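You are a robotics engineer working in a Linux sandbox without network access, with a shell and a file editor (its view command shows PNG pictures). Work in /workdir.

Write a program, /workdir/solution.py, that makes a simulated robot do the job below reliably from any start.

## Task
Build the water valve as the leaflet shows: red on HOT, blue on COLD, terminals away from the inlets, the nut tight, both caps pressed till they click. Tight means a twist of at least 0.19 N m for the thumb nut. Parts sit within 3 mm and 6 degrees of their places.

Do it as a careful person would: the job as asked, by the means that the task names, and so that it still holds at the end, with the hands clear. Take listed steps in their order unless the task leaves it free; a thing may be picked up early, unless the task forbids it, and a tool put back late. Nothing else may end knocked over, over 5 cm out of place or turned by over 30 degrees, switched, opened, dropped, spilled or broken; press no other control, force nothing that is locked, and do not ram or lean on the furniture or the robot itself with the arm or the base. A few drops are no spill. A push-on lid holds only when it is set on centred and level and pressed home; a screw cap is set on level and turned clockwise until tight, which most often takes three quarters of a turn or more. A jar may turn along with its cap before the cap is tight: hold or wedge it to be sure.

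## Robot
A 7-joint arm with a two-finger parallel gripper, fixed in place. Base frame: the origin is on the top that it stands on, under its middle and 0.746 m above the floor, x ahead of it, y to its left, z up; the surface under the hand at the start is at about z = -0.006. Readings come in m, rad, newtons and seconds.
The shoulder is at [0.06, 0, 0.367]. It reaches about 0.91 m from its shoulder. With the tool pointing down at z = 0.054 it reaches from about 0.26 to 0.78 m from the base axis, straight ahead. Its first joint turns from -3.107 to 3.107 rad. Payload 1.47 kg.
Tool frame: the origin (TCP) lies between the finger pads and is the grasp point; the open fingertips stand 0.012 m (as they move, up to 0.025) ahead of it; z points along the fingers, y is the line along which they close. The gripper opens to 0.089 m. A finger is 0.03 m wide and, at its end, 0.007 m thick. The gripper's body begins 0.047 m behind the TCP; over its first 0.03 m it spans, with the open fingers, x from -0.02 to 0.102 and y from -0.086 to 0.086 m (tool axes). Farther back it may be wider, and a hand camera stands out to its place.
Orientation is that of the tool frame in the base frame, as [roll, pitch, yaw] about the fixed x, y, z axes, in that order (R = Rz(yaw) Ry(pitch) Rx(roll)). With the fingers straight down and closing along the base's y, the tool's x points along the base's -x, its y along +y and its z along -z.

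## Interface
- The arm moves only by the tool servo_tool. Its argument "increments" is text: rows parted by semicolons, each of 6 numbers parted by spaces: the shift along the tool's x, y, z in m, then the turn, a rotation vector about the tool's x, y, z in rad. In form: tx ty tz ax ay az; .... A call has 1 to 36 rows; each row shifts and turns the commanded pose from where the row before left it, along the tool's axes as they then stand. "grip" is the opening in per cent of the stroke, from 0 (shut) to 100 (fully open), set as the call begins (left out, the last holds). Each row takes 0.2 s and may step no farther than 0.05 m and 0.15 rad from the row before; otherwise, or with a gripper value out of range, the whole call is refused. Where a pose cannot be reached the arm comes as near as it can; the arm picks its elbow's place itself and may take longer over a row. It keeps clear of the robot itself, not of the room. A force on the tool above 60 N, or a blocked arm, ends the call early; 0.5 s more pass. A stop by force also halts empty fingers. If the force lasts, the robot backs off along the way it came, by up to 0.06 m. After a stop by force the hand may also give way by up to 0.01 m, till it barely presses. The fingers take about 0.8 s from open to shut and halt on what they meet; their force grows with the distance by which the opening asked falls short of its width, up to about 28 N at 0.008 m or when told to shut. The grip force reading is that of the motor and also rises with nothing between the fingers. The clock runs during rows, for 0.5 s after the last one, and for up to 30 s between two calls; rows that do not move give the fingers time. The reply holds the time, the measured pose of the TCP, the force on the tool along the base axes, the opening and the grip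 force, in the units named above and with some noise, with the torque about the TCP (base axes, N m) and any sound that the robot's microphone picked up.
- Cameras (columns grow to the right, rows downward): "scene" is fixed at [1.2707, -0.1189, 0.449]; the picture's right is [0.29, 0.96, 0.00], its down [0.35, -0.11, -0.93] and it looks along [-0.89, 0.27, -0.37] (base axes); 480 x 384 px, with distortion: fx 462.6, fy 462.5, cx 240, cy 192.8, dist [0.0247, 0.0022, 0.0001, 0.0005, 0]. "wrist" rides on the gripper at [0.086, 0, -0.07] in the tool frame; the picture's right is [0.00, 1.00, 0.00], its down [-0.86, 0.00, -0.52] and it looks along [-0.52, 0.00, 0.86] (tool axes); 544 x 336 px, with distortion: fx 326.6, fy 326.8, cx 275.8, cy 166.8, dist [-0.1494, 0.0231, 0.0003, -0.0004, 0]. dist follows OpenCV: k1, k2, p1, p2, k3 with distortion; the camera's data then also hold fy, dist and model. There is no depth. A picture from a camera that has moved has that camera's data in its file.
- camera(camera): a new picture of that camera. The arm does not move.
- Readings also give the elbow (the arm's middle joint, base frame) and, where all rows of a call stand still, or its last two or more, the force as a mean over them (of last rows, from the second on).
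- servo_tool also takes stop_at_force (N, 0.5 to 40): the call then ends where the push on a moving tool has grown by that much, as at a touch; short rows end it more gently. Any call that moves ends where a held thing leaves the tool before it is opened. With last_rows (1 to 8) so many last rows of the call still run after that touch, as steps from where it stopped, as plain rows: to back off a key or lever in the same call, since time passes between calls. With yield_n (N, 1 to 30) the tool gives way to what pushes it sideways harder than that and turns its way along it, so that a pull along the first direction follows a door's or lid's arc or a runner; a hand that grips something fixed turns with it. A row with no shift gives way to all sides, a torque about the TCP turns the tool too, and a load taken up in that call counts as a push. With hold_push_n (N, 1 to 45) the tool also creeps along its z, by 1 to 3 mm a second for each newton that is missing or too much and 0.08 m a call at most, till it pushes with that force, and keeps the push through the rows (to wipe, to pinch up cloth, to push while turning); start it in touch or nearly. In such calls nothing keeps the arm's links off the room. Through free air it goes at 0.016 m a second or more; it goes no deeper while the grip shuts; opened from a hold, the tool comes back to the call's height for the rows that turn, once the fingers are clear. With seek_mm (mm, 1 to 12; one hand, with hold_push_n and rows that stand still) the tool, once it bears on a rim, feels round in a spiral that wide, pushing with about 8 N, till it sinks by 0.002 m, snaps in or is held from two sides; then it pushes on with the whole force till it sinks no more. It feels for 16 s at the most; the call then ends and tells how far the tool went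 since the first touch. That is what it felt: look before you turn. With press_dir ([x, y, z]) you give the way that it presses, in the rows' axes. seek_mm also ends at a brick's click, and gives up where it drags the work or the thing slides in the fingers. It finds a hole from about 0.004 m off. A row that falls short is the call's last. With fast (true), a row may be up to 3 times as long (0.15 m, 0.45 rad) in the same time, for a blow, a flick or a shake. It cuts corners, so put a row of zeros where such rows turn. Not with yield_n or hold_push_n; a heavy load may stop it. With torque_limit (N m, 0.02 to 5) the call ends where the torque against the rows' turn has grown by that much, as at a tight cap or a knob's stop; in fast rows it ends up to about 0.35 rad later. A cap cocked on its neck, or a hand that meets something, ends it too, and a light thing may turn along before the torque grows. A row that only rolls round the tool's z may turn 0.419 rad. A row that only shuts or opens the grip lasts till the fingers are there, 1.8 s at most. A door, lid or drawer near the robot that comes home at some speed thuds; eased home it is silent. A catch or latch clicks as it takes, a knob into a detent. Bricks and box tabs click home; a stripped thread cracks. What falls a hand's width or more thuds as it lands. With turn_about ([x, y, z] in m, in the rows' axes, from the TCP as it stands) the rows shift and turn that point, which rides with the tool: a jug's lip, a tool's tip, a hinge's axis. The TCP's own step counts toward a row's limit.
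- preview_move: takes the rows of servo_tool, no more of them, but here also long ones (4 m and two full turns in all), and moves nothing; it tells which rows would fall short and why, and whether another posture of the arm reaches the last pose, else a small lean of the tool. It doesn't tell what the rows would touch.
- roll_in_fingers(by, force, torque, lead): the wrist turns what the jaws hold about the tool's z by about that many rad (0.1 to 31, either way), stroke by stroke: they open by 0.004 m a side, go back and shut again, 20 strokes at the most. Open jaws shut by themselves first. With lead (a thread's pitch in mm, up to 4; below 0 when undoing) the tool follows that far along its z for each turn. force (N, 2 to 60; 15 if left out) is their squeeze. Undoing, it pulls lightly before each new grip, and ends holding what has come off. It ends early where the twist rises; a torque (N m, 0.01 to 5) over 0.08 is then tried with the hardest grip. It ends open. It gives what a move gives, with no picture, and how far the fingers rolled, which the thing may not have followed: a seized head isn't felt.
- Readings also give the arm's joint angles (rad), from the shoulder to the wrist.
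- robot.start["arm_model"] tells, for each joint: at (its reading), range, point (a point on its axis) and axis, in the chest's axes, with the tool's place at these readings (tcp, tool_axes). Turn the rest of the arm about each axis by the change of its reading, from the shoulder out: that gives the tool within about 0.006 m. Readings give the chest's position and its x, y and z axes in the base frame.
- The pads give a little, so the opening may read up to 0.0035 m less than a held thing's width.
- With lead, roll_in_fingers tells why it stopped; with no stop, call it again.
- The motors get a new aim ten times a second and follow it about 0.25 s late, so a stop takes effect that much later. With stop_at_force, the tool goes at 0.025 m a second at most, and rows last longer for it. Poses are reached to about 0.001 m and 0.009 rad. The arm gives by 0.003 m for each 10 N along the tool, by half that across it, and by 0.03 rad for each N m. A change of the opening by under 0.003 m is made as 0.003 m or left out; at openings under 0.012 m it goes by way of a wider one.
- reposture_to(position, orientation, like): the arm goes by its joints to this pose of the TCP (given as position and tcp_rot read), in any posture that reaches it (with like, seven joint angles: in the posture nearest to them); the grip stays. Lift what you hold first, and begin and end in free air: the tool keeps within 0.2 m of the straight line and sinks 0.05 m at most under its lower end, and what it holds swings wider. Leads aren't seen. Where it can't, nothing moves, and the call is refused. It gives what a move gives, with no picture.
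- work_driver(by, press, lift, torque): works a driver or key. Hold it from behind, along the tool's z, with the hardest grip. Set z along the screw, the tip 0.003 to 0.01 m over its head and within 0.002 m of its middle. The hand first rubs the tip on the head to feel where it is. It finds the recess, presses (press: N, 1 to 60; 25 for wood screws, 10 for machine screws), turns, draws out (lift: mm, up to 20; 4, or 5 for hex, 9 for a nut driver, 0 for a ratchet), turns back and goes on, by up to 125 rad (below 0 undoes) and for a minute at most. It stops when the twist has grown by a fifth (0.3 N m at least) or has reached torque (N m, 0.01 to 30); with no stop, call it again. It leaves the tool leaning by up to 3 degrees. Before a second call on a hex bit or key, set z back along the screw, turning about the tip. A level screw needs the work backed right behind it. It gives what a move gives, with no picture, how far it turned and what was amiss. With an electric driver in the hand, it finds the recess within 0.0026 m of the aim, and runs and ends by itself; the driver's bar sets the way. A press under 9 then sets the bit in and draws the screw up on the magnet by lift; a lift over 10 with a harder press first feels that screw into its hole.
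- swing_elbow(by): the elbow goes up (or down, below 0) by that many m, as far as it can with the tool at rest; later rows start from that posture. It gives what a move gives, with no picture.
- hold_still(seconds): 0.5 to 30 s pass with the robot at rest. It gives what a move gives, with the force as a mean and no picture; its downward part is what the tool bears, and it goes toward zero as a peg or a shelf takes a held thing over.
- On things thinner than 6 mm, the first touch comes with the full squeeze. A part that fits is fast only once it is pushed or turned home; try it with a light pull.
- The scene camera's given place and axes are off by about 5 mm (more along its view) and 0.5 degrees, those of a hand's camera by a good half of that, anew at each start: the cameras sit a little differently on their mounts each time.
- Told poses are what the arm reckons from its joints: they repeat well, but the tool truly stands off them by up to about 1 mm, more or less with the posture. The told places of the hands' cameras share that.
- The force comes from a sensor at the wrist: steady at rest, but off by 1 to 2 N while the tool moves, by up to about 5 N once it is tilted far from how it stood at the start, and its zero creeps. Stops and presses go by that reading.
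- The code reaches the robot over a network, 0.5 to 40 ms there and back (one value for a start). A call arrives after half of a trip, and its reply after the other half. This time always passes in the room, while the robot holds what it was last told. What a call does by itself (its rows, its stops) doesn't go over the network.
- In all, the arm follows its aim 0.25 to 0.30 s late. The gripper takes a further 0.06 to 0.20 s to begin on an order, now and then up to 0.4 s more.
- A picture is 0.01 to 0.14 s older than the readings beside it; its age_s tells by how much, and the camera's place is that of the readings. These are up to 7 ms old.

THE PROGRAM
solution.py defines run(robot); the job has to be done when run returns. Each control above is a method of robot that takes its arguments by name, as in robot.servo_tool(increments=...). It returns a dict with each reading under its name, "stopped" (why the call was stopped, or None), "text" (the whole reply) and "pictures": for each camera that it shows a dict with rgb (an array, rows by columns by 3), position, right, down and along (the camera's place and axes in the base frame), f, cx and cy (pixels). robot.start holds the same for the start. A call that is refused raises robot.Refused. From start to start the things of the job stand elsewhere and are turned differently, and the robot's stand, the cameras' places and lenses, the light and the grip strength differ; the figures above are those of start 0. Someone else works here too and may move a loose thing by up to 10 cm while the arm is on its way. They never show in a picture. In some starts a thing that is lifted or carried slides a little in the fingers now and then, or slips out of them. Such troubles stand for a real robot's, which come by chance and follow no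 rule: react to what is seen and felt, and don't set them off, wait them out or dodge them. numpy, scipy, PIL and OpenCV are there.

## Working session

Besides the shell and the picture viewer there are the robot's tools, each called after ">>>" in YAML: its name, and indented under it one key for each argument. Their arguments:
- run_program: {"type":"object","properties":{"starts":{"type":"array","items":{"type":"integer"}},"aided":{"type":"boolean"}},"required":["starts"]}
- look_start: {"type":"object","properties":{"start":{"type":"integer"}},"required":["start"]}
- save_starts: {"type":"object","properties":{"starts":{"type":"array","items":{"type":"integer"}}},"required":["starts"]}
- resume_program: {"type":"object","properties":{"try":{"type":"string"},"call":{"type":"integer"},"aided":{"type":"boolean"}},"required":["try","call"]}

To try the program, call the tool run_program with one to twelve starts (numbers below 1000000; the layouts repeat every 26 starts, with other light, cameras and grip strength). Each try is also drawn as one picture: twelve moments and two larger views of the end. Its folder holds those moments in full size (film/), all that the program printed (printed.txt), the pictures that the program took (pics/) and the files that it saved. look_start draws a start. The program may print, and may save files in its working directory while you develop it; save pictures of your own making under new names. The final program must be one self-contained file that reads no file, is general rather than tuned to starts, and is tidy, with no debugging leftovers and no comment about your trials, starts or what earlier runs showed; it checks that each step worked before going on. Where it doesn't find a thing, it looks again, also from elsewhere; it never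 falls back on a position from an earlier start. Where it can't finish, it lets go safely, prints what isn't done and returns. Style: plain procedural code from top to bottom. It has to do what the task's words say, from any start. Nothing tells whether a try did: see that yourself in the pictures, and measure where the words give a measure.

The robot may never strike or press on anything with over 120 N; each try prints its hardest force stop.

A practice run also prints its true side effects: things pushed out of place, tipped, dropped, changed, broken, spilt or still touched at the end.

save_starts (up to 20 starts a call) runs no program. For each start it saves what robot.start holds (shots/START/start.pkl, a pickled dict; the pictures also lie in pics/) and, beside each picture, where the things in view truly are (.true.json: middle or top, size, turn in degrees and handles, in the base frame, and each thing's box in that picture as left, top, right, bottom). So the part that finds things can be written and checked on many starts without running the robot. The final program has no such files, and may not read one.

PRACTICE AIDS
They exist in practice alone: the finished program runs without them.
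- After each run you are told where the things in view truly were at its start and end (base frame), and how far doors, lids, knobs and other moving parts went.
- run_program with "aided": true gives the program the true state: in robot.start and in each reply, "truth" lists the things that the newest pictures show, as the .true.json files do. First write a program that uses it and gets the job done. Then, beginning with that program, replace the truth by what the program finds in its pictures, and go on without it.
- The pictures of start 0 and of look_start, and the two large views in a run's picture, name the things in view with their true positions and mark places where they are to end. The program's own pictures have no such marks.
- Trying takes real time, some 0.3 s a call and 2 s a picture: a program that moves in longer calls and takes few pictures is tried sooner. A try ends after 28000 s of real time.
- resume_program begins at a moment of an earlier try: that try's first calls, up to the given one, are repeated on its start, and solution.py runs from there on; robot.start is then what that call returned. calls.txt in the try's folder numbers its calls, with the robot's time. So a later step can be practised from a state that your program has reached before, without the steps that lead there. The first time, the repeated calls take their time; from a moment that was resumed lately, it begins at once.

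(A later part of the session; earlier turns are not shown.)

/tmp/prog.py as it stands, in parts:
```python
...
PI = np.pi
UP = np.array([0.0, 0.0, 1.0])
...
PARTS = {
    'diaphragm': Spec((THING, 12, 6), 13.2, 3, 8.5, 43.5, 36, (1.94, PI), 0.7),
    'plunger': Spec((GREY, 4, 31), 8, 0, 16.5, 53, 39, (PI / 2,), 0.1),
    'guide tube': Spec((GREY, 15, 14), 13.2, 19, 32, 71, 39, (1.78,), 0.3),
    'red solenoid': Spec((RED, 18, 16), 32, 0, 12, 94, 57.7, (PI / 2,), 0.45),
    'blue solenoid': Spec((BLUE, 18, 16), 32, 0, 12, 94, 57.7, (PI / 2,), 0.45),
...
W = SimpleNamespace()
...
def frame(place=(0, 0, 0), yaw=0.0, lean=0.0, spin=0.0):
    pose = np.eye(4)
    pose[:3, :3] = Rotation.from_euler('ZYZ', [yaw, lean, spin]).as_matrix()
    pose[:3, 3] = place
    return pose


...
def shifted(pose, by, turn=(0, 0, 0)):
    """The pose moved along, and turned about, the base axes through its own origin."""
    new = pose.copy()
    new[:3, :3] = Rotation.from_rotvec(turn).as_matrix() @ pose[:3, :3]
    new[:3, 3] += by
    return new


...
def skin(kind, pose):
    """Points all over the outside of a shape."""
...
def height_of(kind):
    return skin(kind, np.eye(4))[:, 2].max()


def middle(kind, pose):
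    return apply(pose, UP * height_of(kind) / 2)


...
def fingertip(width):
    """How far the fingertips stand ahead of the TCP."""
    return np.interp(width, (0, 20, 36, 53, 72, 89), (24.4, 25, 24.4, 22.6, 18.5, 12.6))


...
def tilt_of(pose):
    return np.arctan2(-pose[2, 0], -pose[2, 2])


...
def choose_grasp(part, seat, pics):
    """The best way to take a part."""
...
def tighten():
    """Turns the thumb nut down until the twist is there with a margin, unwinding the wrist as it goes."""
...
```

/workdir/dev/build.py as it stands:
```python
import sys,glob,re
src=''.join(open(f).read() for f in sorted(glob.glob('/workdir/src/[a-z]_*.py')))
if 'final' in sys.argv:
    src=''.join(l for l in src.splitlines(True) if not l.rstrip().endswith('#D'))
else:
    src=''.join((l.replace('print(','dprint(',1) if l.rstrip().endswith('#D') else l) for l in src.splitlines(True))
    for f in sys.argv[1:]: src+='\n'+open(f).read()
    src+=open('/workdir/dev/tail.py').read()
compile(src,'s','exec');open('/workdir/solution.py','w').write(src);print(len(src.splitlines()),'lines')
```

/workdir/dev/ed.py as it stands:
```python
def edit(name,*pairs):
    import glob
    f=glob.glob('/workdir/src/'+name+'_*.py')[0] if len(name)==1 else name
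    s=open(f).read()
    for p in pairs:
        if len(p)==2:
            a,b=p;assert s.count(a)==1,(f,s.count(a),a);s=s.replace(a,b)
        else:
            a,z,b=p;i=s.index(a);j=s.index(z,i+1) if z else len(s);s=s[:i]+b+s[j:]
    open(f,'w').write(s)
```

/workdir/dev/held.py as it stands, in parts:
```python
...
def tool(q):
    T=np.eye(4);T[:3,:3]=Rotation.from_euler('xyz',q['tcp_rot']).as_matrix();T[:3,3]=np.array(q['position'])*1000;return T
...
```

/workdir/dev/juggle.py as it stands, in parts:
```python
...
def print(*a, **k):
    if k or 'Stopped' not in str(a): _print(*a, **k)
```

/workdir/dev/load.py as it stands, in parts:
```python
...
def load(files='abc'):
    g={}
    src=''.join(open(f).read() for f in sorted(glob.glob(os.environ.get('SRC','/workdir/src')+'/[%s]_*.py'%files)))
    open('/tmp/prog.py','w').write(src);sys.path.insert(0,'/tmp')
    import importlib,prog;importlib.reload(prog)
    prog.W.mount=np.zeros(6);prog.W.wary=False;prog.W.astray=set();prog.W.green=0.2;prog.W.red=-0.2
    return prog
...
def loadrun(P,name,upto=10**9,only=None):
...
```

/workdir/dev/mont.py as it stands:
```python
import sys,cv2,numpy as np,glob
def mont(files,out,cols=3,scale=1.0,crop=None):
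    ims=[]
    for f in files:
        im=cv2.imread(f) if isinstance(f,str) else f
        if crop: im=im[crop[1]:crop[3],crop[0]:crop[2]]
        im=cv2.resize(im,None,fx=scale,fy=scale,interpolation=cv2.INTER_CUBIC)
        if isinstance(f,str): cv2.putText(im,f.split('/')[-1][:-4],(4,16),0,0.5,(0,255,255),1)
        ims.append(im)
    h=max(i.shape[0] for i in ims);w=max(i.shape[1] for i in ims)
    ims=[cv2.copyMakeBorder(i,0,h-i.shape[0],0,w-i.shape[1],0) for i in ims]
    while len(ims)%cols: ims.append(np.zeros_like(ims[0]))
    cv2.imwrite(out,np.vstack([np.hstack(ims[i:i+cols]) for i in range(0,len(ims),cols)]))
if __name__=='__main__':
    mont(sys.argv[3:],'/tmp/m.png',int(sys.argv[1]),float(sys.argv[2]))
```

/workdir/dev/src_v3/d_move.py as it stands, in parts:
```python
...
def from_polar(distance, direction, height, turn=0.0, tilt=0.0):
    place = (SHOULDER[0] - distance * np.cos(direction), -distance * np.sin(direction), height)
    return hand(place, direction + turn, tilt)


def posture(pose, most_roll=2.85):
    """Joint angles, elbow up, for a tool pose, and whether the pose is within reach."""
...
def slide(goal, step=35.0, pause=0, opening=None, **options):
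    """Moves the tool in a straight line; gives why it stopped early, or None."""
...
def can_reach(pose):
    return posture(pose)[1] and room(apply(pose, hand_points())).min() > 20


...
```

```bash
cd /workdir/dev; for s in 94 99 100 96; do grep -A12 'locate thumb nut' ../runs/034_start$s/dev.txt | grep -v there | cut -c1-260; echo; done; python3 - <<'EOF'
import pickle
L,st=pickle.load(open('/workdir/runs/034_start94/log.pkl','rb'))
for l in L:
    if 445<=l[0]<=458: q=l[3];print(l[0],l[1],q['time_s'],q['position'],q['contact_force'],q['torque'],q['width'],[(t['name'][:6],t['yaw'],t['tilt']) for t in q.get('truth') or [] if t['centre'][2]>.05 and t['name']!='leaflet'])
EOF
```

```text
#421 locate thumb nut [597. 372.] 0.7 [596.   372.     1.     0.78   0.19]
#421 grasp 0.1 polar [652.21   3.75  24.82  -0.08   0.  ] grip [-0.    0.   30.82] yaw -2.62 [24.8 37.8] None 333
#431   held [ 0.43  0.48 29.9 ] [ 0.77  0.76 29.18] [ 0.77  0.04 29.18] [-0. -0.] 24.7
#437   refit [-0.01 -0.    1.    0.46  0.56  0.96] [0.79 0.82]
#437   line up [399.29   3.95 109.88  -0.42  -0.  ] valve [0.07 0.04 0.35] servo [0.14 0.49 0.58] sag [ 0.8   0.79  0.58  0.09 -0.09 -0.12 -0.06 -0.05]
#439   first [-0.14 -0.12 11.79]
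#440   in [-0.14 -0.22 11.79] [0.3, -0.7, 0.9] None
#441   seek [-0.54 -0.92  5.69] [1.2, 0.4, 0.9] stopped in row 3: it sank and bears again, or is held from two sides; the commanded pose is now the measured one None
#442   roll [  0.05  -0.64 120.6 ] 9.006 2.964 None None
#445   roll [  0.24  -0.75 119.1 ] 9.006 2.957 None None
#448   roll [ -0.37  -0.93 118.9 ] 9.006 2.944 None None

#381 locate thumb nut [543. -33.] 0.75 [544.   -32.     1.     0.8    0.19]
#381 grasp 0.1 polar [484.59   3.07  25.82   0.07   0.  ] grip [ 0.   -0.   30.82] yaw 3.14 [24.8 37.8] None 38
#391   held [ 0.17 -0.3  30.3 ] [ 0.46 -0.11 29.62] [ 0.46  0.02 29.62] [-0. -0.] 24.3
#397   refit [-0.01 -0.01  1.    0.21  0.29  0.3 ] [0.77 0.79]
#397   line up [511.81   3.6  111.32  -0.21   0.  ] valve [-0.23 -0.02  0.2 ] servo [0.34 0.26 0.32] sag [ 0.78  0.77  0.63  0.1  -0.09 -0.12 -0.05 -0.02]
#399   in [-0.14 -0.4   6.46] [0.1, -0.5, 0.4] None
#400   roll [  0.18   0.03 121.7 ] 9.006 2.649 None None
#403   roll [  0.67   0.18 119.7 ] 9.006 2.655 None None
#406   roll [  0.57   0.17 118.4 ] 9.006 2.655 None None
#409   roll [  0.31  -0.26 119.3 ] 9.006 2.665 None None
#412   roll [  0.3   -0.16 119.3 ] 2.304 2.196 the twist at the wrist rose to the torque asked for None

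#378 locate thumb nut [513. 163.] 0.9 [514.   163.     1.     0.9    0.24]
#378 grasp 0.1 polar [482.32   3.49  24.92   0.     0.  ] grip [ 0.    0.   30.82] yaw -2.79 [24.71 37.71] None 0
#388   held [ 0.24 -0.23 30.2 ] [ 0.44 -0.1  29.7 ] [ 0.44  0.02 29.7 ] [-0. -0.] 24.0
#394   refit [-0.02 -0.    1.    1.07  0.41  0.63] [0.79 0.8 ]
#394   line up [481.21   3.82 110.5   -0.28  -0.  ] valve [ 0.34 -0.03 -0.04] servo [ 0.46  0.33 -0.3 ] sag [ 0.63  0.79  0.79  0.32 -0.03 -0.11 -0.08 -0.01]
#396   first [ 0.24  0.47 13.84]
#397   in [ 0.14  0.37 13.64] [-0.4, -1.0, -0.3] None
#398   seek [-1.06 -0.63  6.94] [0.2, -0.3, 0.1] stopped in row 3: it sank and bears again, or is held from two sides; the commanded pose is now the measured one None
#399   roll [ -0.24  -0.15 122.1 ] 9.006 2.735 None None
#402   roll [  0.18   0.33 120.6 ] 9.006 2.728 None None
#405   roll [ -0.14  -0.16 119.1 ] 9.006 2.731 None None

#521 locate thumb nut [711.  46.] 0.93 [711.    46.     1.     0.9    0.21]
#521 grasp 0.1 polar [652.8    3.21  28.12  -0.07   0.  ] grip [ 0.   -0.   30.82] yaw 3.14 [24.8 37.8] None 61
#531   held [ 0.09 -0.08 30.  ] [ 0.31 -0.3  29.4 ] [ 0.31  0.01 29.4 ] [-0. -0.] 24.7
#537   refit [-0.01  0.    1.    0.5  -0.06  0.02] [0.76 0.8 ]
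#537   line up [410.48   3.07 113.39  -0.26  -0.  ] valve [-0.2   0.02  0.18] servo [ 0.88 -0.36 -0.01] sag [ 0.49  0.76  0.77  0.38  0.08 -0.02  0.03  0.04]
#539   in [-0.27  0.    6.93] [0.1, -0.6, 0.2] None
#540   roll [ -0.59   0.   121.5 ] 9.006 2.721 None None
#543   roll [ -0.1   -0.21 119.  ] 9.006 2.707 None None
#546   roll [  0.01  -0.11 117.5 ] 9.006 2.709 None None
#549   roll [ -0.79  -0.2  118.2 ] 9.006 2.71 None None
#552   roll [ -0.5  -0.3 119.2] 4.957 1.443 the twist at the wrist rose to the torque asked for None

445 roll_in_fingers 736.5 [0.3368, 0.2883, 0.1131] [0.2, 0.0, 0.4] [-0.02, 0.08, 0.01] 0.0361 [('guide ', 49.0, 0), ('red so', 2.0, 0), ('guide ', -160.0, 0), ('blue s', 2.0, 0), ('yoke p', 2.0, 0), ('thumb ', -89.0, 0)]
446 servo_tool 737.7 [0.3368, 0.2884, 0.1131] [0.3, 0.1, 0.5] [-0.03, 0.08, 0.01] 0.0361 [('guide ', 49.0, 0), ('red so', 2.0, 0), ('guide ', -160.0, 0), ('blue s', 2.0, 0), ('yoke p', 2.0, 0), ('thumb ', -89.0, 0)]
447 servo_tool 742.8 [0.335, 0.2891, 0.1133] [0.7, 0.1, 0.4] [-0.02, 0.15, 0.0] 0.0361 [('guide ', 49.0, 0), ('red so', 2.0, 0), ('guide ', -160.0, 0), ('blue s', 2.0, 0), ('yoke p', 2.0, 0), ('thumb ', -89.0, 0)]
448 roll_in_fingers 773.7 [0.3362, 0.2881, 0.1129] [0.6, -0.1, 0.8] [0.01, 0.14, 0.0] 0.0365 [('guide ', 51.0, 0), ('red so', 3.0, 0), ('guide ', -159.0, 0), ('blue s', 3.0, 0), ('yoke p', 2.0, 0), ('thumb ', 115.0, 0)]
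449 servo_tool 774.8 [0.3362, 0.2882, 0.1129] [0.7, 0.0, 0.7] [-0.01, 0.14, 0.0] 0.0365 [('guide ', 51.0, 0), ('red so', 3.0, 0), ('guide ', -159.0, 0), ('blue s', 3.0, 0), ('yoke p', 2.0, 0), ('thumb ', 115.0, 0)]
450 servo_tool 780.0 [0.3365, 0.288, 0.1124] [0.4, -0.2, 0.8] [0.04, 0.1, 0.01] 0.0365 [('guide ', 51.0, 0), ('red so', 3.0, 0), ('guide ', -159.0, 0), ('blue s', 3.0, 0), ('yoke p', 2.0, 0), ('thumb ', 115.0, 0)]
451 roll_in_fingers 815.9 [0.3367, 0.2888, 0.1111] [0.7, 0.0, 0.6] [0.0, 0.15, 0.0] 0.0581 [('guide ', 51.0, 0), ('red so', 5.0, 0), ('guide ', -159.0, 0), ('blue s', 4.0, 0), ('yoke p', 2.0, 0), ('thumb ', -40.0, 0)]
452 servo_tool 817.4 [0.3366, 0.2888, 0.111] [0.4, 0.0, 0.5] [-0.01, 0.11, 0.0] 0.0369 [('guide ', 51.0, 0), ('red so', 5.0, 0), ('guide ', -159.0, 0), ('blue s', 4.0, 0), ('yoke p', 2.0, 0), ('thumb ', -40.0, 0)]
453 servo_tool 822.6 [0.3358, 0.2881, 0.1112] [0.4, -0.1, 0.6] [0.01, 0.11, 0.0] 0.0369 [('guide ', 52.0, 0), ('red so', 5.0, 0), ('guide ', -159.0, 0), ('blue s', 5.0, 0), ('yoke p', 2.0, 0), ('thumb ', -39.0, 0)]
454 roll_in_fingers 846.8 [0.337, 0.2884, 0.1124] [0.5, -0.2, 1.2] [-0.02, 0.12, 0.0] 0.0376 [('guide ', 52.0, 0), ('red so', 5.0, 0), ('guide ', -159.0, 0), ('blue s', 5.0, 0), ('yoke p', 2.0, 0), ('thumb ', -128.0, 0)]
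455 servo_tool 847.9 [0.337, 0.2884, 0.1124] [0.6, -0.2, 1.3] [-0.03, 0.13, 0.01] 0.0376 [('guide ', 52.0, 0), ('red so', 5.0, 0), ('guide ', -159.0, 0), ('blue s', 5.0, 0), ('yoke p', 2.0, 0), ('thumb ', -128.0, 0)]
456 servo_tool 850.7 [0.336, 0.2884, 0.1119] [0.7, 0.3, 0.1] [-0.04, 0.17, 0.0] 0.0376 [('guide ', 52.0, 0), ('red so', 5.0, 0), ('guide ', -159.0, 0), ('blue s', 5.0, 0), ('yoke p', 2.0, 0), ('thumb ', -128.0, 0)]
457 servo_tool 852.0 [0.3355, 0.2878, 0.1461] [0.4, 0.3, 0.4] [-0.04, 0.12, 0.0] 0.0376 [('guide ', 52.0, 0), ('red so', 5.0, 0), ('guide ', -159.0, 0), ('blue s', 5.0, 0), ('yoke p', 2.0, 0), ('thumb ', -128.0, 0)]
458 servo_tool 853.4 [0.3362, 0.2889, 0.1416] [0.4, 0.1, 0.3] [-0.02, 0.11, 0.0] 0.0 [('guide ', 52.0, 0), ('red so', 5.0, 0), ('guide ', -159.0, 0), ('blue s', 5.0, 0), ('yoke p', 2.0, 0), ('thumb ', -128.0, 0)]
```

```bash
cd /workdir/dev; cat > q7.py <<'EOF'
from load import *
P=load('abcdefg');W=P.W
pics,_=loadrun(P,'034_start100',600,lambda n,s:n<30 or 570<n<582);W.overview=pics[:9];W.misses=[];W.loose=[];W.robot=None
seat=W.valve@P.frame((-29,-52,50));P.print=lambda *a:None
d=np.array([796,334,0])/863.2
for kind,lean,yaw in (('red cap',0,0),('red cap',np.pi,0),('red cap',np.pi/2,0.4),('red cap',np.pi/2,2),('thumb nut',0,0),('plunger',np.pi/2,0.4),('diaphragm',0,0),('red solenoid',0,0)):
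    out=[]
    for r in range(800,875,5):
        pose=P.frame(yaw=yaw,lean=lean);pose=P.shifted(pose,(*((60,0)+r*d[:2]-P.middle(kind,pose)[:2]),W.table-P.skin(kind,pose)[:,2].min()))
        W.misses=[]
        try: g=P.choose_grasp(P.SimpleNamespace(kind=kind,pose=pose),seat,[]);out=[r,round(g.cost),round(P.tilt_of(g.tool),2)]
        except P.Setback: break
    print(kind,round(lean,1),yaw,out)
EOF
python3 q7.py; python3 - <<'EOF'
import pickle,numpy as np
m=pickle.load(open(__import__('glob').glob('/workdir/shots/*/start.pkl')[0],'rb'))['arm_model']
print([j['range'] for j in m['joints']] if 'joints' in m else m)
EOF
```

```text
red cap 0 0 [850, 11, np.float64(-0.8)]
red cap 3.1 0 [850, 14, np.float64(-0.8)]
red cap 1.6 0.4 [850, 17, np.float64(-0.8)]
red cap 1.6 2 [830, 16, np.float64(-0.6)]
thumb nut 0 0 [850, 21, np.float64(-0.8)]
plunger 1.6 0.4 [845, 4, np.float64(-1.0)]
diaphragm 0 0 [850, 21, np.float64(-0.8)]
red solenoid 0 0 [850, 32, np.float64(-0.8)]
{'at': [1.76191, -0.82624, -1.3179, 2.06542, -0.80617, 1.40988, -2.4206], 'range': [[-3.05433, 3.05433], [-2.02458, 2.05949], [-3.05433, 3.05433], [-0.05236, 3.15905], [-3.05433, 3.05433], [-1.65806, 3.10669], [-3.05433, 3.05433]], 'point': [[0.06, 0.0, 0.0], [0.06, 0.0, 0.0], [0.1009, -0.2116, 0.1986], [0.1491, -0.1932, 0.2082], [0.4466, -0.0065, 0.2066], [0.4466, -0.0065, 0.2066], [0.5038, 0.0436, 0.1096]], 'axis': [[0.0, 0.0, 1.0], [-0.9818, -0.1899, 0.0], [0.1396, -0.7221, 0.6776], [-0.3703, 0.5966, 0.712], [0.742, 0.6511, -0.1596], [-0.6596, 0.7516, -0.0005], [0.0008, 0.0, -1.0]], 'slides': [False, False, False, False, False, False, False], 'tcp': [0.5039, 0.0436, -0.0402], 'tool_axes': [[-1.0, 0.0007, -0.0008], [0.0007, 1.0, 0.0], [0.0008, 0.0, -1.0]]}
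```

```bash
cd /workdir/dev; cat > e.py <<'EOF'
from ed import edit
edit('g',('''def tighten():
    """Turns the thumb nut down until the twist is there with a margin, unwinding the wrist as it goes."""
    W.held, start = None, W.aim
''','''def tighten():
    """Turns the thumb nut down until the twist is there with a margin, unwinding the wrist as it goes.
    The fingertips stay over the guide tubes."""
    W.held, start = None, W.aim
    lowest = W.table + PARTS['guide tube'].seat + height_of('guide tube') + fingertip(W.width) + 3.5
'''),
("slide(shifted(start, (W.tool[2, 3] - start[2, 3]) * UP))","slide(shifted(start, (max(W.tool[2, 3], lowest) - start[2, 3]) * UP))"))
edit('d',('''    """A pose above the given one from which the hand and its load pass over the valve."""''',
'''    """A pose above the given one from which the hand passes over the valve. A load is brought well within reach."""'''),
('''        if not posture(from_polar(*where), PI)[1]:
''','''        above = from_polar(*where)
        if not posture(above, PI)[1] or (W.held and where[0] > 660 and can_reach(above)):
'''))
EOF
python3 e.py; python3 build.py; sed -n '/^def overhead/,/^def picture()/p' ../src/d_move.py
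```

```text
1558 lines
def overhead(pose):
    """A pose above the given one from which the hand passes over the valve. A load is brought well within reach."""
    where = polar(drawn_back(pose, 85))
    where[2] = max(where[2], W.table + CRUISE)
    for _ in range(20):
        above = from_polar(*where)
        if not posture(above, PI)[1] or (W.held and where[0] > 660 and can_reach(above)):
            where[0] += 5 * np.sign(450 - where[0])
    return from_polar(*where)


def travel(goal):
    """Takes the hand up and then, round the leaflet, to above the goal."""
    start, end = overhead(W.aim), overhead(goal)
    if start[2, 3] > W.aim[2, 3] + 12:
        if abs(tilt_of(W.aim)) > 0.05:
            slide(drawn_back(W.aim, 85))
        slide(start)
    points = np.vstack([hand_points(), grid((-25, 25), (-50, 50), (50,))])
    needed = min(25, room(apply(start, points)).min() - 3, room(apply(end, points)).min() - 3)
    first, last = polar(start), polar(end)
    half = (first + last) / 2
    routes = [[]] + [[half + (back, aside, 0, 0, 0)] for back in (0, -70, -140) for aside in (0, -0.2, 0.2, -0.4, 0.4)]
    routes += [[np.where(np.arange(5) == 2, W.table + height, ends) for ends in (first, last)] for height in (260, 350)]
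    for route in routes:
        stops = [first, *route, last]
        path = [from_polar(*where) for a, b in zip(stops, stops[1:]) for where in np.linspace(a, b, 14)]
        if all(posture(from_polar(*stop))[1] for stop in route) and min(room(apply(pose, points)).min() for pose in path) >= needed:
            break
    for stop in route:
        swing(from_polar(*stop))
    swing(end)


def picture():
```

>>> run_program:
  starts: [92,94,96,99,128,129,130,131]
  aided: true

```text
start 92: the program ran to its end; ended at 1471 s after 910 calls; force stops 0; side effects: none; picture: runs/035_start92/film.png
truly, at the start (base frame, m): valve diaphragm middle [0.582, 0.362, 0.001], turned 40.0 degrees; valve plunger middle [0.402, 0.107, 0.008], turned 31.0 degrees; guide tube middle [0.392, 0.193, 0.02], turned -72.0 degrees; red solenoid middle [0.51, 0.1, 0.005], turned 5.0 degrees; inlet screen middle [0.238, 0.393, 0.003], turned 30.0 degrees; valve diaphragm middle [0.289, 0.17, 0.001], turned 141.0 degrees; valve plunger middle [0.366, 0.046, 0.008], turned -174.0 degrees; guide tube middle [0.509, 0.356, 0.02], turned 74.0 degrees; blue solenoid middle [0.571, 0.038, 0.005], turned 126.0 degrees; inlet screen middle [0.433, 0.301, 0.003], turned 174.0 degrees; yoke plate middle [0.779, 0.295, 0.006], turned -7.0 degrees; red dust cap middle [0.864, 0.122, 0.005], turned 10.0 degrees; blue dust cap middle [0.64, 0.148, 0.005], turned 101.0 degrees; thumb nut middle [0.821, 0.178, 0.001], turned 166.0 degrees; plunger holder middle [0.362, 0.323, -0.001], turned -1.0 degrees; leaflet middle [0.562, 0.528, 0.125], turned 6.0 degrees
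truly, at the end (base frame, m): guide tube middle [0.574, 0.271, 0.059], turned -83.0 degrees; red solenoid middle [0.518, 0.28, 0.063], turned -1.0 degrees; guide tube middle [0.517, 0.272, 0.059], turned 43.0 degrees; blue solenoid middle [0.575, 0.278, 0.063], turned -2.0 degrees; yoke plate middle [0.546, 0.272, 0.077], turned -1.0 degrees; red dust cap middle [0.516, 0.22, 0.055], turned 91.0 degrees; blue dust cap middle [0.574, 0.219, 0.055], turned 171.0 degrees; thumb nut middle [0.546, 0.272, 0.087], turned 110.0 degrees; plate rest middle [0.779, 0.295, -0.002], turned -7.0 degrees; plunger holder middle [0.362, 0.323, -0.001], turned -1.0 degrees; leaflet middle [0.562, 0.528, 0.125], turned 6.0 degrees
diaphragm: it slipped out of the fingers; trying again
red solenoid: it slipped out of the fingers; trying again
blue solenoid: it slipped out of the fingers; trying again
All parts are fitted.
real 1424 cpu 125 mem 302

start 94: the program ran to its end; ended at 1412 s after 891 calls; force stops 0; side effects: none; picture: runs/035_start94/film.png
truly, at the start (base frame, m): valve diaphragm middle [0.21, 0.41, 0.003], turned -6.0 degrees; valve plunger middle [0.166, 0.398, 0.01], turned -112.0 degrees; guide tube middle [0.316, 0.092, 0.022], turned 44.0 degrees; red solenoid middle [0.592, 0.235, 0.007], turned 10.0 degrees; inlet screen middle [0.305, -0.004, 0.005], turned -73.0 degrees; valve diaphragm middle [0.339, 0.163, 0.003], turned -67.0 degrees; valve plunger middle [0.374, 0.197, 0.01], turned 45.0 degrees; guide tube middle [0.246, 0.039, 0.022], turned -174.0 degrees; blue solenoid middle [0.47, 0.148, 0.007], turned 119.0 degrees; inlet screen middle [0.355, 0.371, 0.005], turned 34.0 degrees; yoke plate middle [0.507,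 0.418, 0.008], turned 26.0 degrees; red dust cap middle [0.489, 0.294, 0.007], turned 94.0 degrees; blue dust cap middle [0.623, 0.081, 0.007], turned -17.0 degrees; thumb nut middle [0.596, 0.372, 0.003], turned -127.0 degrees
truly, at the end (base frame, m): guide tube middle [0.308, 0.288, 0.061], turned 49.0 degrees; red solenoid middle [0.308, 0.295, 0.065], turned 2.0 degrees; guide tube middle [0.366, 0.291, 0.061], turned -158.0 degrees; blue solenoid middle [0.366, 0.299, 0.065], turned 2.0 degrees; yoke plate middle [0.337, 0.29, 0.079], turned 2.0 degrees; red dust cap middle [0.31, 0.236, 0.057], turned 156.0 degrees; blue dust cap middle [0.368, 0.238, 0.057], turned -77.0 degrees; thumb nut middle [0.337, 0.289, 0.089], turned 178.0 degrees; plate rest middle [0.507, 0.418, 0.0], turned 26.0 degrees; plunger holder middle [0.15, 0.33, 0.001], turned 2.0 degrees; leaflet middle [0.269, 0.562, 0.127], turned 4.0 degrees
red solenoid: it slipped out of the fingers; trying again
blue cap: it slipped out of the fingers; trying again
All parts are fitted.
real 1395 cpu 105 mem 326

start 96: the program ran to its end; ended at 1385 s after 708 calls; force stops 0; side effects: none; picture: runs/035_start96/film.png
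truly, at the start (base frame, m): 
truly, at the end (base frame, m): 
thumb nut: its twist could not be confirmed
red cap: it slipped out of the fingers; trying again
All parts are fitted.
real 1638 cpu 64 mem 288

start 99: the program ran to its end; ended at 1044 s after 644 calls; force stops 0; side effects: none; picture: runs/035_start99/film.png
truly, at the start (base frame, m): valve diaphragm middle [0.305, 0.372, 0.004], turned 30.0 degrees; valve plunger middle [0.616, 0.272, 0.011], turned -164.0 degrees; guide tube middle [0.527, 0.076, 0.023], turned 132.0 degrees; red solenoid middle [0.681, -0.06, 0.008], turned 150.0 degrees; inlet screen middle [0.399, 0.235, 0.006], turned 25.0 degrees; valve diaphragm middle [0.325, 0.085, 0.004], turned 179.0 degrees; valve plunger middle [0.504, 0.129, 0.011], turned -177.0 degrees; guide tube middle [0.405, 0.084, 0.023], turned -110.0 degrees; blue solenoid middle [0.512, 0.323, 0.008], turned -62.0 degrees; inlet screen middle [0.358, 0.129, 0.006], turned 126.0 degrees; yoke plate middle [0.762, 0.17, 0.009], turned 20.0 degrees; red dust cap middle [0.818, 0.276, 0.008], turned 161.0 degrees; blue dust cap middle [0.867, 0.045, 0.008], turned -170.0 degrees; thumb nut middle [0.544, -0.033, 0.004], turned 109.0 degrees; plunger holder middle [0.339, 0.293, 0.011], turned -5.0 degrees; leaflet middle [0.613, 0.464, 0.128], turned -6.0 degrees
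truly, at the end (base frame, m): guide tube middle [0.491, 0.231, 0.062], turned 136.0 degrees; red solenoid middle [0.491, 0.238, 0.066], turned -5.0 degrees; guide tube middle [0.548, 0.225, 0.062], turned -105.0 degrees; blue solenoid middle [0.548, 0.233, 0.066], turned -6.0 degrees; yoke plate middle [0.52, 0.228, 0.08], turned -6.0 degrees; red dust cap middle [0.485, 0.179, 0.058], turned -136.0 degrees; blue dust cap middle [0.543, 0.173, 0.058], turned -88.0 degrees; thumb nut middle [0.519, 0.228, 0.09], turned 57.0 degrees; plate rest middle [0.762, 0.17, 0.001], turned 20.0 degrees; plunger holder middle [0.339, 0.293, 0.011], turned -5.0 degrees; leaflet middle [0.613, 0.464, 0.128], turned -6.0 degrees
guide tube: it is no longer where it was seen; trying again
All parts are fitted.
real 1052 cpu 61 mem 279

start 128: the program ran to its end; ended at 1445 s after 854 calls; force stops 0; side effects: none; picture: runs/035_start128/film.png
truly, at the start (base frame, m): 
truly, at the end (base frame, m): 
blue solenoid: it slipped out of the fingers; trying again
blue solenoid: it slipped out of the fingers; trying again
blue solenoid: it slipped out of the fingers; trying again
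All parts are fitted.
real 1453 cpu 179 mem 312

start 129: the program ran to its end; ended at 1065 s after 617 calls; force stops 0; side effects: none; picture: runs/035_start129/film.png
truly, at the start (base frame, m): 
truly, at the end (base frame, m): 
All parts are fitted.
real 1077 cpu 72 mem 265

start 130: the program ran to its end; ended at 1006 s after 602 calls; force stops 0; side effects: none; picture: runs/035_start130/film.png
truly, at the start (base frame, m): valve diaphragm middle [0.486, 0.316, 0.003], turned 51.0 degrees; valve plunger middle [0.576, 0.085, 0.01], turned 16.0 degrees; guide tube middle [0.335, 0.028, 0.022], turned -30.0 degrees; red solenoid middle [0.383, 0.289, 0.007], turned 160.0 degrees; inlet screen middle [0.147, 0.229, 0.005], turned 169.0 degrees; valve diaphragm middle [0.189, 0.295, 0.003], turned -28.0 degrees; valve plunger middle [0.281, 0.072, 0.01], turned -88.0 degrees; guide tube middle [0.328, 0.154, 0.022], turned 80.0 degrees; blue solenoid middle [0.424, 0.019, 0.007], turned -159.0 degrees; inlet screen middle [0.483, 0.058, 0.005], turned -36.0 degrees; yoke plate middle [0.627, 0.247, 0.008], turned -17.0 degrees; red dust cap middle [0.593, 0.034, 0.007], turned -166.0 degrees; blue dust cap middle [0.783, 0.169, 0.007], turned -88.0 degrees; thumb nut middle [0.64, 0.167, 0.003], turned 118.0 degrees; plunger holder middle [0.287, 0.252, 0.01], turned 0.0 degrees; leaflet middle [0.481, 0.479, 0.127], turned 10.0 degrees
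truly, at the end (base frame, m): guide tube middle [0.444, 0.205, 0.061], turned -19.0 degrees; red solenoid middle [0.444, 0.213, 0.065], turned 0.0 degrees; guide tube middle [0.502, 0.206, 0.061], turned 87.0 degrees; blue solenoid middle [0.502, 0.213, 0.065], turned 1.0 degrees; yoke plate middle [0.473, 0.205, 0.079], turned 0.0 degrees; red dust cap middle [0.444, 0.153, 0.057], turned -76.0 degrees; blue dust cap middle [0.502, 0.153, 0.057], turned -3.0 degrees; thumb nut middle [0.473, 0.205, 0.089], turned 62.0 degrees; plate rest middle [0.627, 0.247, 0.0], turned -17.0 degrees; plunger holder middle [0.287, 0.252, 0.01], turned 0.0 degrees; leaflet middle [0.481, 0.479, 0.127], turned 10.0 degrees
All parts are fitted.
real 1052 cpu 62 mem 271

start 131: the program ran to its end; ended at 1146 s after 664 calls; force stops 0; side effects: none; picture: runs/035_start131/film.png
truly, at the start (base frame, m): valve diaphragm middle [0.352, 0.124, 0.001], turned 64.0 degrees; valve plunger middle [0.269, 0.013, 0.009], turned -154.0 degrees; guide tube middle [0.205, 0.363, 0.02], turned -137.0 degrees; red solenoid middle [0.397, 0.04, 0.006], turned -7.0 degrees; inlet screen middle [0.173, 0.153, 0.004], turned -20.0 degrees; valve diaphragm middle [0.475, 0.264, 0.001], turned 156.0 degrees; valve plunger middle [0.448, -0.006, 0.009], turned 139.0 degrees; guide tube middle [0.58, 0.239, 0.02], turned -41.0 degrees; blue solenoid middle [0.738, 0.066, 0.006], turned -4.0 degrees; inlet screen middle [0.358, -0.088, 0.004], turned -97.0 degrees; yoke plate middle [0.673, 0.146, 0.006], turned -31.0 degrees; red dust cap middle [0.734, -0.075, 0.006], turned -85.0 degrees; blue dust cap middle [0.795, 0.029, 0.006], turned 25.0 degrees; thumb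 nut middle [0.641, 0.214, 0.001], turned 174.0 degrees; plate rest middle [0.673, 0.146, -0.001], turned -31.0 degrees; plunger holder middle [0.304, 0.219, 0.0], turned -3.0 degrees
truly, at the end (base frame, m): guide tube middle [0.516, 0.161, 0.059], turned 172.0 degrees; red solenoid middle [0.459, 0.171, 0.064], turned -2.0 degrees; guide tube middle [0.458, 0.164, 0.059], turned -43.0 degrees; blue solenoid middle [0.517, 0.169, 0.064], turned -3.0 degrees; yoke plate middle [0.487, 0.163, 0.078], turned -3.0 degrees; red dust cap middle [0.455, 0.112, 0.056], turned 12.0 degrees; blue dust cap middle [0.513, 0.109, 0.056], turned 111.0 degrees; thumb nut middle [0.487, 0.163, 0.088], turned 113.0 degrees; plate rest middle [0.673, 0.146, -0.001], turned -31.0 degrees; plunger holder middle [0.304, 0.219, 0.0], turned -3.0 degrees; leaflet middle [0.504, 0.437, 0.125], turned 8.0 degrees
diaphragm: it is no longer where it was seen; trying again
All parts are fitted.
real 1159 cpu 72 mem 277
```

```bash
cd /workdir/dev; grep roll ../runs/035_start*/dev.txt | cut -c1-260; cat ../src/g_fit.py
```

```text
../runs/035_start128/dev.txt:#700   roll [ -0.23   0.03 123.  ] 9.006 2.527 None None
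../runs/035_start128/dev.txt:#703   roll [  0.03   0.71 122.  ] 9.006 2.548 None None
../runs/035_start128/dev.txt:#706   roll [  0.12   0.6  120.9 ] 9.006 2.559 None None
../runs/035_start128/dev.txt:#709   roll [  0.13   0.7  122.  ] 9.006 2.553 None None
../runs/035_start128/dev.txt:#712   roll [ -0.09   0.52 121.  ] 2.251 1.269 the twist at the wrist rose to the torque asked for None
../runs/035_start129/dev.txt:#428   roll [  0.1    0.37 121.9 ] 9.006 2.482 None None
../runs/035_start129/dev.txt:#431   roll [  0.12   0.17 120.3 ] 9.006 2.471 None None
../runs/035_start129/dev.txt:#434   roll [ -0.33  -0.47 121.9 ] 9.006 2.484 None None
../runs/035_start129/dev.txt:#437   roll [ -0.33  -0.47 120.2 ] 9.006 2.466 None None
../runs/035_start129/dev.txt:#440   roll [ -0.1   -0.75 121.9 ] 1.85 2.053 the twist at the wrist rose to the torque asked for None
../runs/035_start130/dev.txt:#418   roll [  0.08  -0.02 122.6 ] 9.006 2.573 None None
../runs/035_start130/dev.txt:#421   roll [ -0.53  -0.42 121.1 ] 9.006 2.574 None None
../runs/035_start130/dev.txt:#424   roll [  0.28   0.27 121.4 ] 9.006 2.567 None None
../runs/035_start130/dev.txt:#427   roll [ -0.42  -0.32 119.5 ] 9.006 2.571 None None
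../runs/035_start130/dev.txt:#430   roll [ -0.13  -0.82 121.4 ] 1.972 1.592 the twist at the wrist rose to the torque asked for None
../runs/035_start131/dev.txt:#432   roll [ -0.7   -0.61 122.5 ] 9.006 2.559 None None
../runs/035_start131/dev.txt:#435   roll [ -0.52  -0.   121.1 ] 9.006 2.559 None None
../runs/035_start131/dev.txt:#438   roll [ -0.82  -0.02 121.6 ] 9.006 2.557 None None
../runs/035_start131/dev.txt:#441   roll [ -1.31  -0.24 120.3 ] 9.006 2.557 None None
../runs/035_start131/dev.txt:#444   roll [ -0.33   0.11 121.9 ] 2.007 2.082 the twist at the wrist rose to the torque asked for None
../runs/035_start92/dev.txt:#688   roll [  0.36   0.54 121.8 ] 9.006 2.611 None None
../runs/035_start92/dev.txt:#691   roll [ -0.81  -0.79 119.5 ] 9.006 2.639 None None
../runs/035_start92/dev.txt:#694   roll [ -0.13  -0.18 119.8 ] 9.006 2.634 None None
../runs/035_start92/dev.txt:#697   roll [  0.07   0.03 121.1 ] 9.006 2.641 None None
../runs/035_start92/dev.txt:#700   roll [ -0.33   0.02 122.6 ] 2.304 1.847 the twist at the wrist rose to the torque asked for None
../runs/035_start94/dev.txt:#517   roll [  0.56  -0.39 121.4 ] 9.006 2.96 None None
../runs/035_start94/dev.txt:#520   roll [  0.47  -0.08 119.6 ] 9.006 2.964 None None
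../runs/035_start94/dev.txt:#523   roll [  0.06  -0.47 120.7 ] 9.006 2.971 None None
../runs/035_start94/dev.txt:#526   roll [  0.15  -0.67 120.9 ] 9.006 2.969 None None
../runs/035_start94/dev.txt:#529   roll [  0.26  -0.38 122.9 ] 1.763 2.34 the twist at the wrist rose to the torque asked for None
../runs/035_start96/dev.txt:#493   roll [  0.64  -0.38 121.4 ] 9.006 2.707 None None
../runs/035_start96/dev.txt:#496   roll [ -0.05  -0.17 118.8 ] 9.006 2.714 None None
../runs/035_start96/dev.txt:#499   roll [  0.25  -0.07 122.  ] 9.006 2.716 None None
../runs/035_start96/dev.txt:#502   roll [  0.54  -0.38 120.5 ] 9.006 2.704 None None
../runs/035_start96/dev.txt:#505   roll [ -0.34   0.54 121.7 ] 9.006 2.875 None None
../runs/035_start96/dev.txt:#508   roll [  0.95   0.01 120.7 ] 9.006 2.712 None None
../runs/035_start96/dev.txt:#511   roll [  0.75  -0.09 122.5 ] 9.006 2.719 None None
../runs/035_start96/dev.txt:#514   roll [  0.25  -0.07 121.6 ] 9.006 2.712 None None
../runs/035_start96/dev.txt:#517   roll [  0.65   0.02 120.8 ] 9.006 2.712 None None
../runs/035_start96/dev.txt:#520   roll [  0.26   0.23 122.4 ] 9.006 2.744 None None
../runs/035_start99/dev.txt:#423   roll [  0.21   0.1  121.8 ] 9.006 2.66 None None
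../runs/035_start99/dev.txt:#426   roll [ -0.13  -0.54 120.7 ] 9.006 2.663 None None
../runs/035_start99/dev.txt:#429   roll [  0.81   0.15 122.1 ] 9.006 2.677 None None
../runs/035_start99/dev.txt:#432   roll [  0.52   0.02 120.5 ] 9.006 2.663 None None
../runs/035_start99/dev.txt:#435   roll [  0.41   0.11 122.2 ] 2.304 2.178 the twist at the wrist rose to the torque asked for None

# ---------------------------------------------------------------- fitting parts

def press(force, rows=3, **options):
    """Pushes straight down with that force."""
    servo([np.zeros(6)] * rows, hold_push_n=force, press_dir=(-W.aim[2, :3]).tolist(), **options)


def line_up(seat, looks=2):
    """Carries the held part to just above its place and looks whether it slid in the fingers; gives
    the tool pose at which it is home."""
    held, spec = W.held, PARTS[W.held.kind]
    home = placement(held.kind, seat, held.grip)[1]
    above = shifted(home, (spec.entry - spec.seat + 14) * UP)
    travel(above)
    slide(above, step=20, pause=1)
    pic = picture()
    carried = W.tool @ np.linalg.inv(held.grip)
    if held.kind in IN_PLAIN_SIGHT:
        seen = refine([pic], held.kind, carried, range(6), (12, 8, 5, 3, 2))
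        print('  refit', between(carried, seen)[:3, 2:].T.ravel(), np.array([likeness(pic, held.kind, pose, 1) for pose in (carried, seen)]))  #D
        if looks and likeness(pic, held.kind, seen, 1) > likeness(pic, held.kind, carried, 1) + 0.1:
            held.grip = between(seen, W.tool)
            return line_up(seat, looks - 1)
    valve = refine([without(pic, W.fitted + [(held.kind, carried)])], 'valve', W.valve, (0, 1, 2))
    error = valve[:3, 3] - W.valve[:3, 3] + W.aim[:3, 3] - W.tool[:3, 3]
    print('  line up', polar(home), 'valve', valve[:3, 3] - W.valve[:3, 3], 'servo', W.aim[:3, 3] - W.tool[:3, 3], 'sag', np.array([likeness(pic, held.kind, shifted(carried, -sag * UP), 1) for sag in range(-1, 7)]))  #D
    return shifted(home, np.clip(error, -2.5, 2.5))


def lower_in(home):
    """Lowers the held part until it bears, feeling for the hole where it bears too soon."""
    kind, spec = W.held.kind, PARTS[W.held.kind]
    depth = spec.entry - spec.seat
    enough = {'yoke plate': 12, 'thumb nut': 9, 'red cap': 9, 'blue cap': 9}.get(kind, 1.5)
    spots = np.vstack([np.zeros((1, 6)), circle(0, 0, 0, 0.6, 6), circle(0, 0, 0, 1.2, 12)])[:, :3]
    for spot in spots if kind == 'yoke plate' else spots[:1]:
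        slide(shifted(home, spot + (depth + 7) * UP), step=5, stop_at_force=3)
        slide(shifted(home, spot - 3 * UP), step=2, stop_at_force=3)
        if W.tool[2, 3] - home[2, 3] > enough and kind != 'yoke plate':
            print('  first', W.tool[:3, 3] - home[:3, 3])  #D
            slide(shifted(home, -3 * UP), step=1, stop_at_force=6)
        print('  in', W.tool[:3, 3] - home[:3, 3], W.reply['contact_force'], W.reply.get('heard'))  #D
        if W.tool[2, 3] - home[2, 3] < enough:
            return
        if kind == 'yoke plate':
            slide(shifted(W.aim, 3 * UP))
    if kind != 'yoke plate':
        press(8, seek_mm=2.5)
        print('  seek', W.tool[:3, 3] - home[:3, 3], W.reply['contact_force'], W.reply['stopped'], W.reply.get('heard'))  #D
    if kind == 'yoke plate' or W.tool[2, 3] - home[2, 3] > min(enough + 5, depth - 1.2):
        raise Setback('it did not go in')


def tighten():
    """Turns the thumb nut down until the twist is there with a margin, unwinding the wrist as it goes.
    The fingertips stay over the guide tubes."""
    W.held, start = None, W.aim
    lowest = W.table + PARTS['guide tube'].seat + height_of('guide tube') + fingertip(W.width) + 3.5
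    for _ in range(10):
        reply = note(W.robot.roll_in_fingers(by=9, force=25, torque=0.3, lead=1.0))
        print('  roll', local(W.valve, W.tool[:3, 3]), reply['fingers rolled'], reply['joint angles'][6], reply['stopped'], reply.get('heard'))  #D
        if W.width < PARTS['thumb nut'].width - 4:
            lose('thumb nut')
            raise Setback('it fell off the stud')
        set_fingers(PARTS['thumb nut'].width + 12)
        slide(shifted(start, (max(W.tool[2, 3], lowest) - start[2, 3]) * UP))
        why = reply['stopped'] or ''
        if 'torque' in why or any(float(twist) > 0.24 for twist in re.findall(r'(\d+\.\d+) N m', why)):
            return
    print('thumb nut: its twist could not be confirmed')


def touch_top(kind, seat):
    """Sets the fingertips on a fitted part; gives the tool pose at which they touch it when it is home."""
    opening = 0 if is_round(kind) else 18
    top = hand(apply(seat, (height_of(kind) + fingertip(opening)) * UP), yaw_of(W.aim))
    slide(shifted(W.aim, (top[2, 3] + 24 - W.aim[2, 3]) * UP), step=10)
    slide(shifted(top, 20 * UP), step=10, opening=opening, pause=3)
    slide(shifted(top, -6 * UP), step=1.5, stop_at_force=2.5)
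    return top


def click_home():
    """Presses on a cap, harder and harder, until it clicks; the hand gives way to the sides."""
    for force in (20, 32, 45, 45):
        if 'snap' not in W.heard:
            press(force, rows=10, yield_n=2)
            print('  press', W.reply['contact_force'], W.reply['stopped'], W.heard)  #D
    if 'snap' not in W.heard:
        slide(shifted(W.aim, -3 * UP), step=0.5, pause=3)
    if 'snap' not in W.heard:
        print('A cap took the full push, but no click was heard.')
    press(2, rows=10, yield_n=1)
    print('  eased', local(W.valve, W.tool[:3, 3]), W.reply['contact_force'])  #D


def square_up(kind, seat):
    """Looks at the terminals of a seated solenoid and turns it until they point the right way. One that
    is far out is taken off again."""
    for _ in range(5):
        pics = [picture_from(view_down(apply(seat, (0, 15, 0)), 145, aside)) for aside in (-30, 30)]
        askew = yaw_of(between(seat, settle(pics, kind, seat)))
        part = SimpleNamespace(kind=kind, pose=seat @ frame(yaw=askew))
        print('  askew', round(np.degrees(askew), 1), round(float(agreement(pics, kind, part.pose, 4)), 2))  #D
        if abs(askew) < 0.035:
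            return
        grasp = choose_grasp(part, seat, [])
        if abs(askew) > 0.5:
            take(part, grasp, pics)
            raise Setback('its terminals point the wrong way')
        travel(grasp.tool)
        slide(grasp.tool @ frame((0, 0, -50)), opening=grasp.opening, pause=3)
        slide(grasp.tool @ frame((0, 0, -4)), step=4, stop_at_force=3)
        if W.tool[2, 3] < grasp.tool[2, 3] + 9:
            set_fingers(0)
            slide(seat @ frame(yaw=-askew) @ between(seat, W.aim), pause=1, stop_at_force=15)
            let_go(5)
        else:
            W.misses.append(grasp.tool)
        slide(W.aim @ frame((0, 0, -50)), step=10)
    print(f'{kind}: its terminals could not be seen to stand square')


def fit(kind, seat):
    """Puts the held part in its place, lets go and feels that it sits there."""
    home = line_up(seat)
    W.heard = ''
    lower_in(home)
    if kind == 'thumb nut':
        tighten()
    else:
        let_go(5)
    top = touch_top(kind, seat)
    print('  top', W.tool[:3, 3] - top[:3, 3])  #D
    if W.tool[2, 3] > top[2, 3] + 2.5:
        press(8, seek_mm=2)
        print('  rub', W.tool[:3, 3] - top[:3, 3], W.reply['stopped'])  #D
    rise = W.tool[2, 3] - top[2, 3]
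    if kind == 'thumb nut' and rise > 2.5:
        raise Trouble('the thumb nut did not go down')
    if not -4 < rise < 2.5:
        lose(kind)
        raise Setback('it does not sit in its place')
    if kind.endswith('cap'):
        click_home()
    slide(shifted(top, 20 * UP), step=5)
    if kind.endswith('solenoid'):
        square_up(kind, seat)
    W.fitted.append((kind, seat))


def recover():
    """Gets the hand clear and empty after a setback."""
    slide(drawn_back(W.aim @ frame((0, 0, -20)), 100), step=12)
    if W.held:
        set_down(tilt_of(W.aim))


def do_step(kind, seat):
    """Fetches and fits one part, beginning anew after each setback."""
    for attempt in range(10):
        try:
            if attempt:
                recover()
            fetch(kind, seat)
            return fit(kind, seat)
        except (Setback, W.robot.Refused) as why:
            print(f'{kind}: {why}; trying again')
            print('SETBACK', why)  #D
    raise Trouble('it went wrong too often')
```

```bash
cd /workdir/dev; cat zc.py; cat build.py; ls ../runs/035_start96; sed -n 488,525p ../runs/035_start96/calls.txt | cut -c1-400
```

```text
# zc.py cols size R run:call[:name] ... crops round the valve (or named truth item)
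from load import *
from mont import mont
P=load('abcdefg');W=P.W
cols,S,R=map(int,sys.argv[1:4]);ims=[]
for a in sys.argv[4:]:
    r,ns,*nm=a.split(':');lo,hi=(list(map(int,ns.split('-')))*2)[:2] if '-' in ns else (int(ns),int(ns))
    pics,_=loadrun(P,r.replace('/','_start'),hi,lambda n,s:lo<=n)
    for p in pics:
        c=P.apply(W.valve,(0,-30,30))
        if nm:
            cs=[np.array(t['centre'])*1000 for t in p.truth if nm[0] in t['name']]
            c=min(cs,key=lambda c:np.linalg.norm(P.project(p,c)-(272,190))) if cs else P.unproject(p,(272,190),W.table)
        px=P.project(p,c);k=S/2/(R*326/np.linalg.norm(c-p.told[:3,3]))
        im=cv2.warpAffine(p.rgb[...,::-1].copy(),np.array([[k,0,S/2-k*px[0]],[0,k,S/2-k*px[1]]]),(S,S),flags=cv2.INTER_CUBIC)
        im=(255*(im/255.)**0.8).astype(np.uint8);cv2.putText(im,'%s:%d'%(r,p.n),(2,14),0,.5,(0,255,255));ims.append(im)
mont(ims,'/tmp/m.png',cols)
import sys,glob,re
src=''.join(open(f).read() for f in sorted(glob.glob('/workdir/src/[a-z]_*.py')))
if 'final' in sys.argv:
    src=''.join(l for l in src.splitlines(True) if not l.rstrip().endswith('#D'))
else:
    src=''.join((l.replace('print(','dprint(',1) if l.rstrip().endswith('#D') else l) for l in src.splitlines(True))
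    for f in sys.argv[1:]: src+='\n'+open(f).read()
    src+=open('/workdir/dev/tail.py').read()
compile(src,'s','exec');open('/workdir/solution.py','w').write(src);print(len(src.splitlines()),'lines')
calls.txt
dev.txt
film
film.png
log.pkl
pics
printed.txt
solution.py
488 707.7 s reposture_to
489 708.9 s servo_tool
490 708.9 s camera
491 709.9 s servo_tool
492 712.2 s servo_tool
493 742.5 s roll_in_fingers
494 743.7 s servo_tool
495 748.9 s servo_tool
496 779.7 s roll_in_fingers
497 780.8 s servo_tool
498 786.0 s servo_tool
499 816.6 s roll_in_fingers
500 817.7 s servo_tool
501 822.9 s servo_tool
502 853.8 s roll_in_fingers
503 855.0 s servo_tool
504 860.1 s servo_tool
505 903.7 s roll_in_fingers
506 904.9 s servo_tool
507 910.4 s servo_tool
508 945.2 s roll_in_fingers
509 946.4 s servo_tool
510 951.5 s servo_tool
511 985.8 s roll_in_fingers
512 986.9 s servo_tool
513 992.1 s servo_tool
514 1025.7 s roll_in_fingers
515 1026.8 s servo_tool
516 1032.0 s servo_tool
517 1065.6 s roll_in_fingers
518 1066.7 s servo_tool
519 1071.9 s servo_tool
520 1117.9 s roll_in_fingers
521 1119.1 s servo_tool
522 1124.2 s servo_tool
523 1125.4 s servo_tool
524 1126.7 s servo_tool
525 1130.5 s servo_tool
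```

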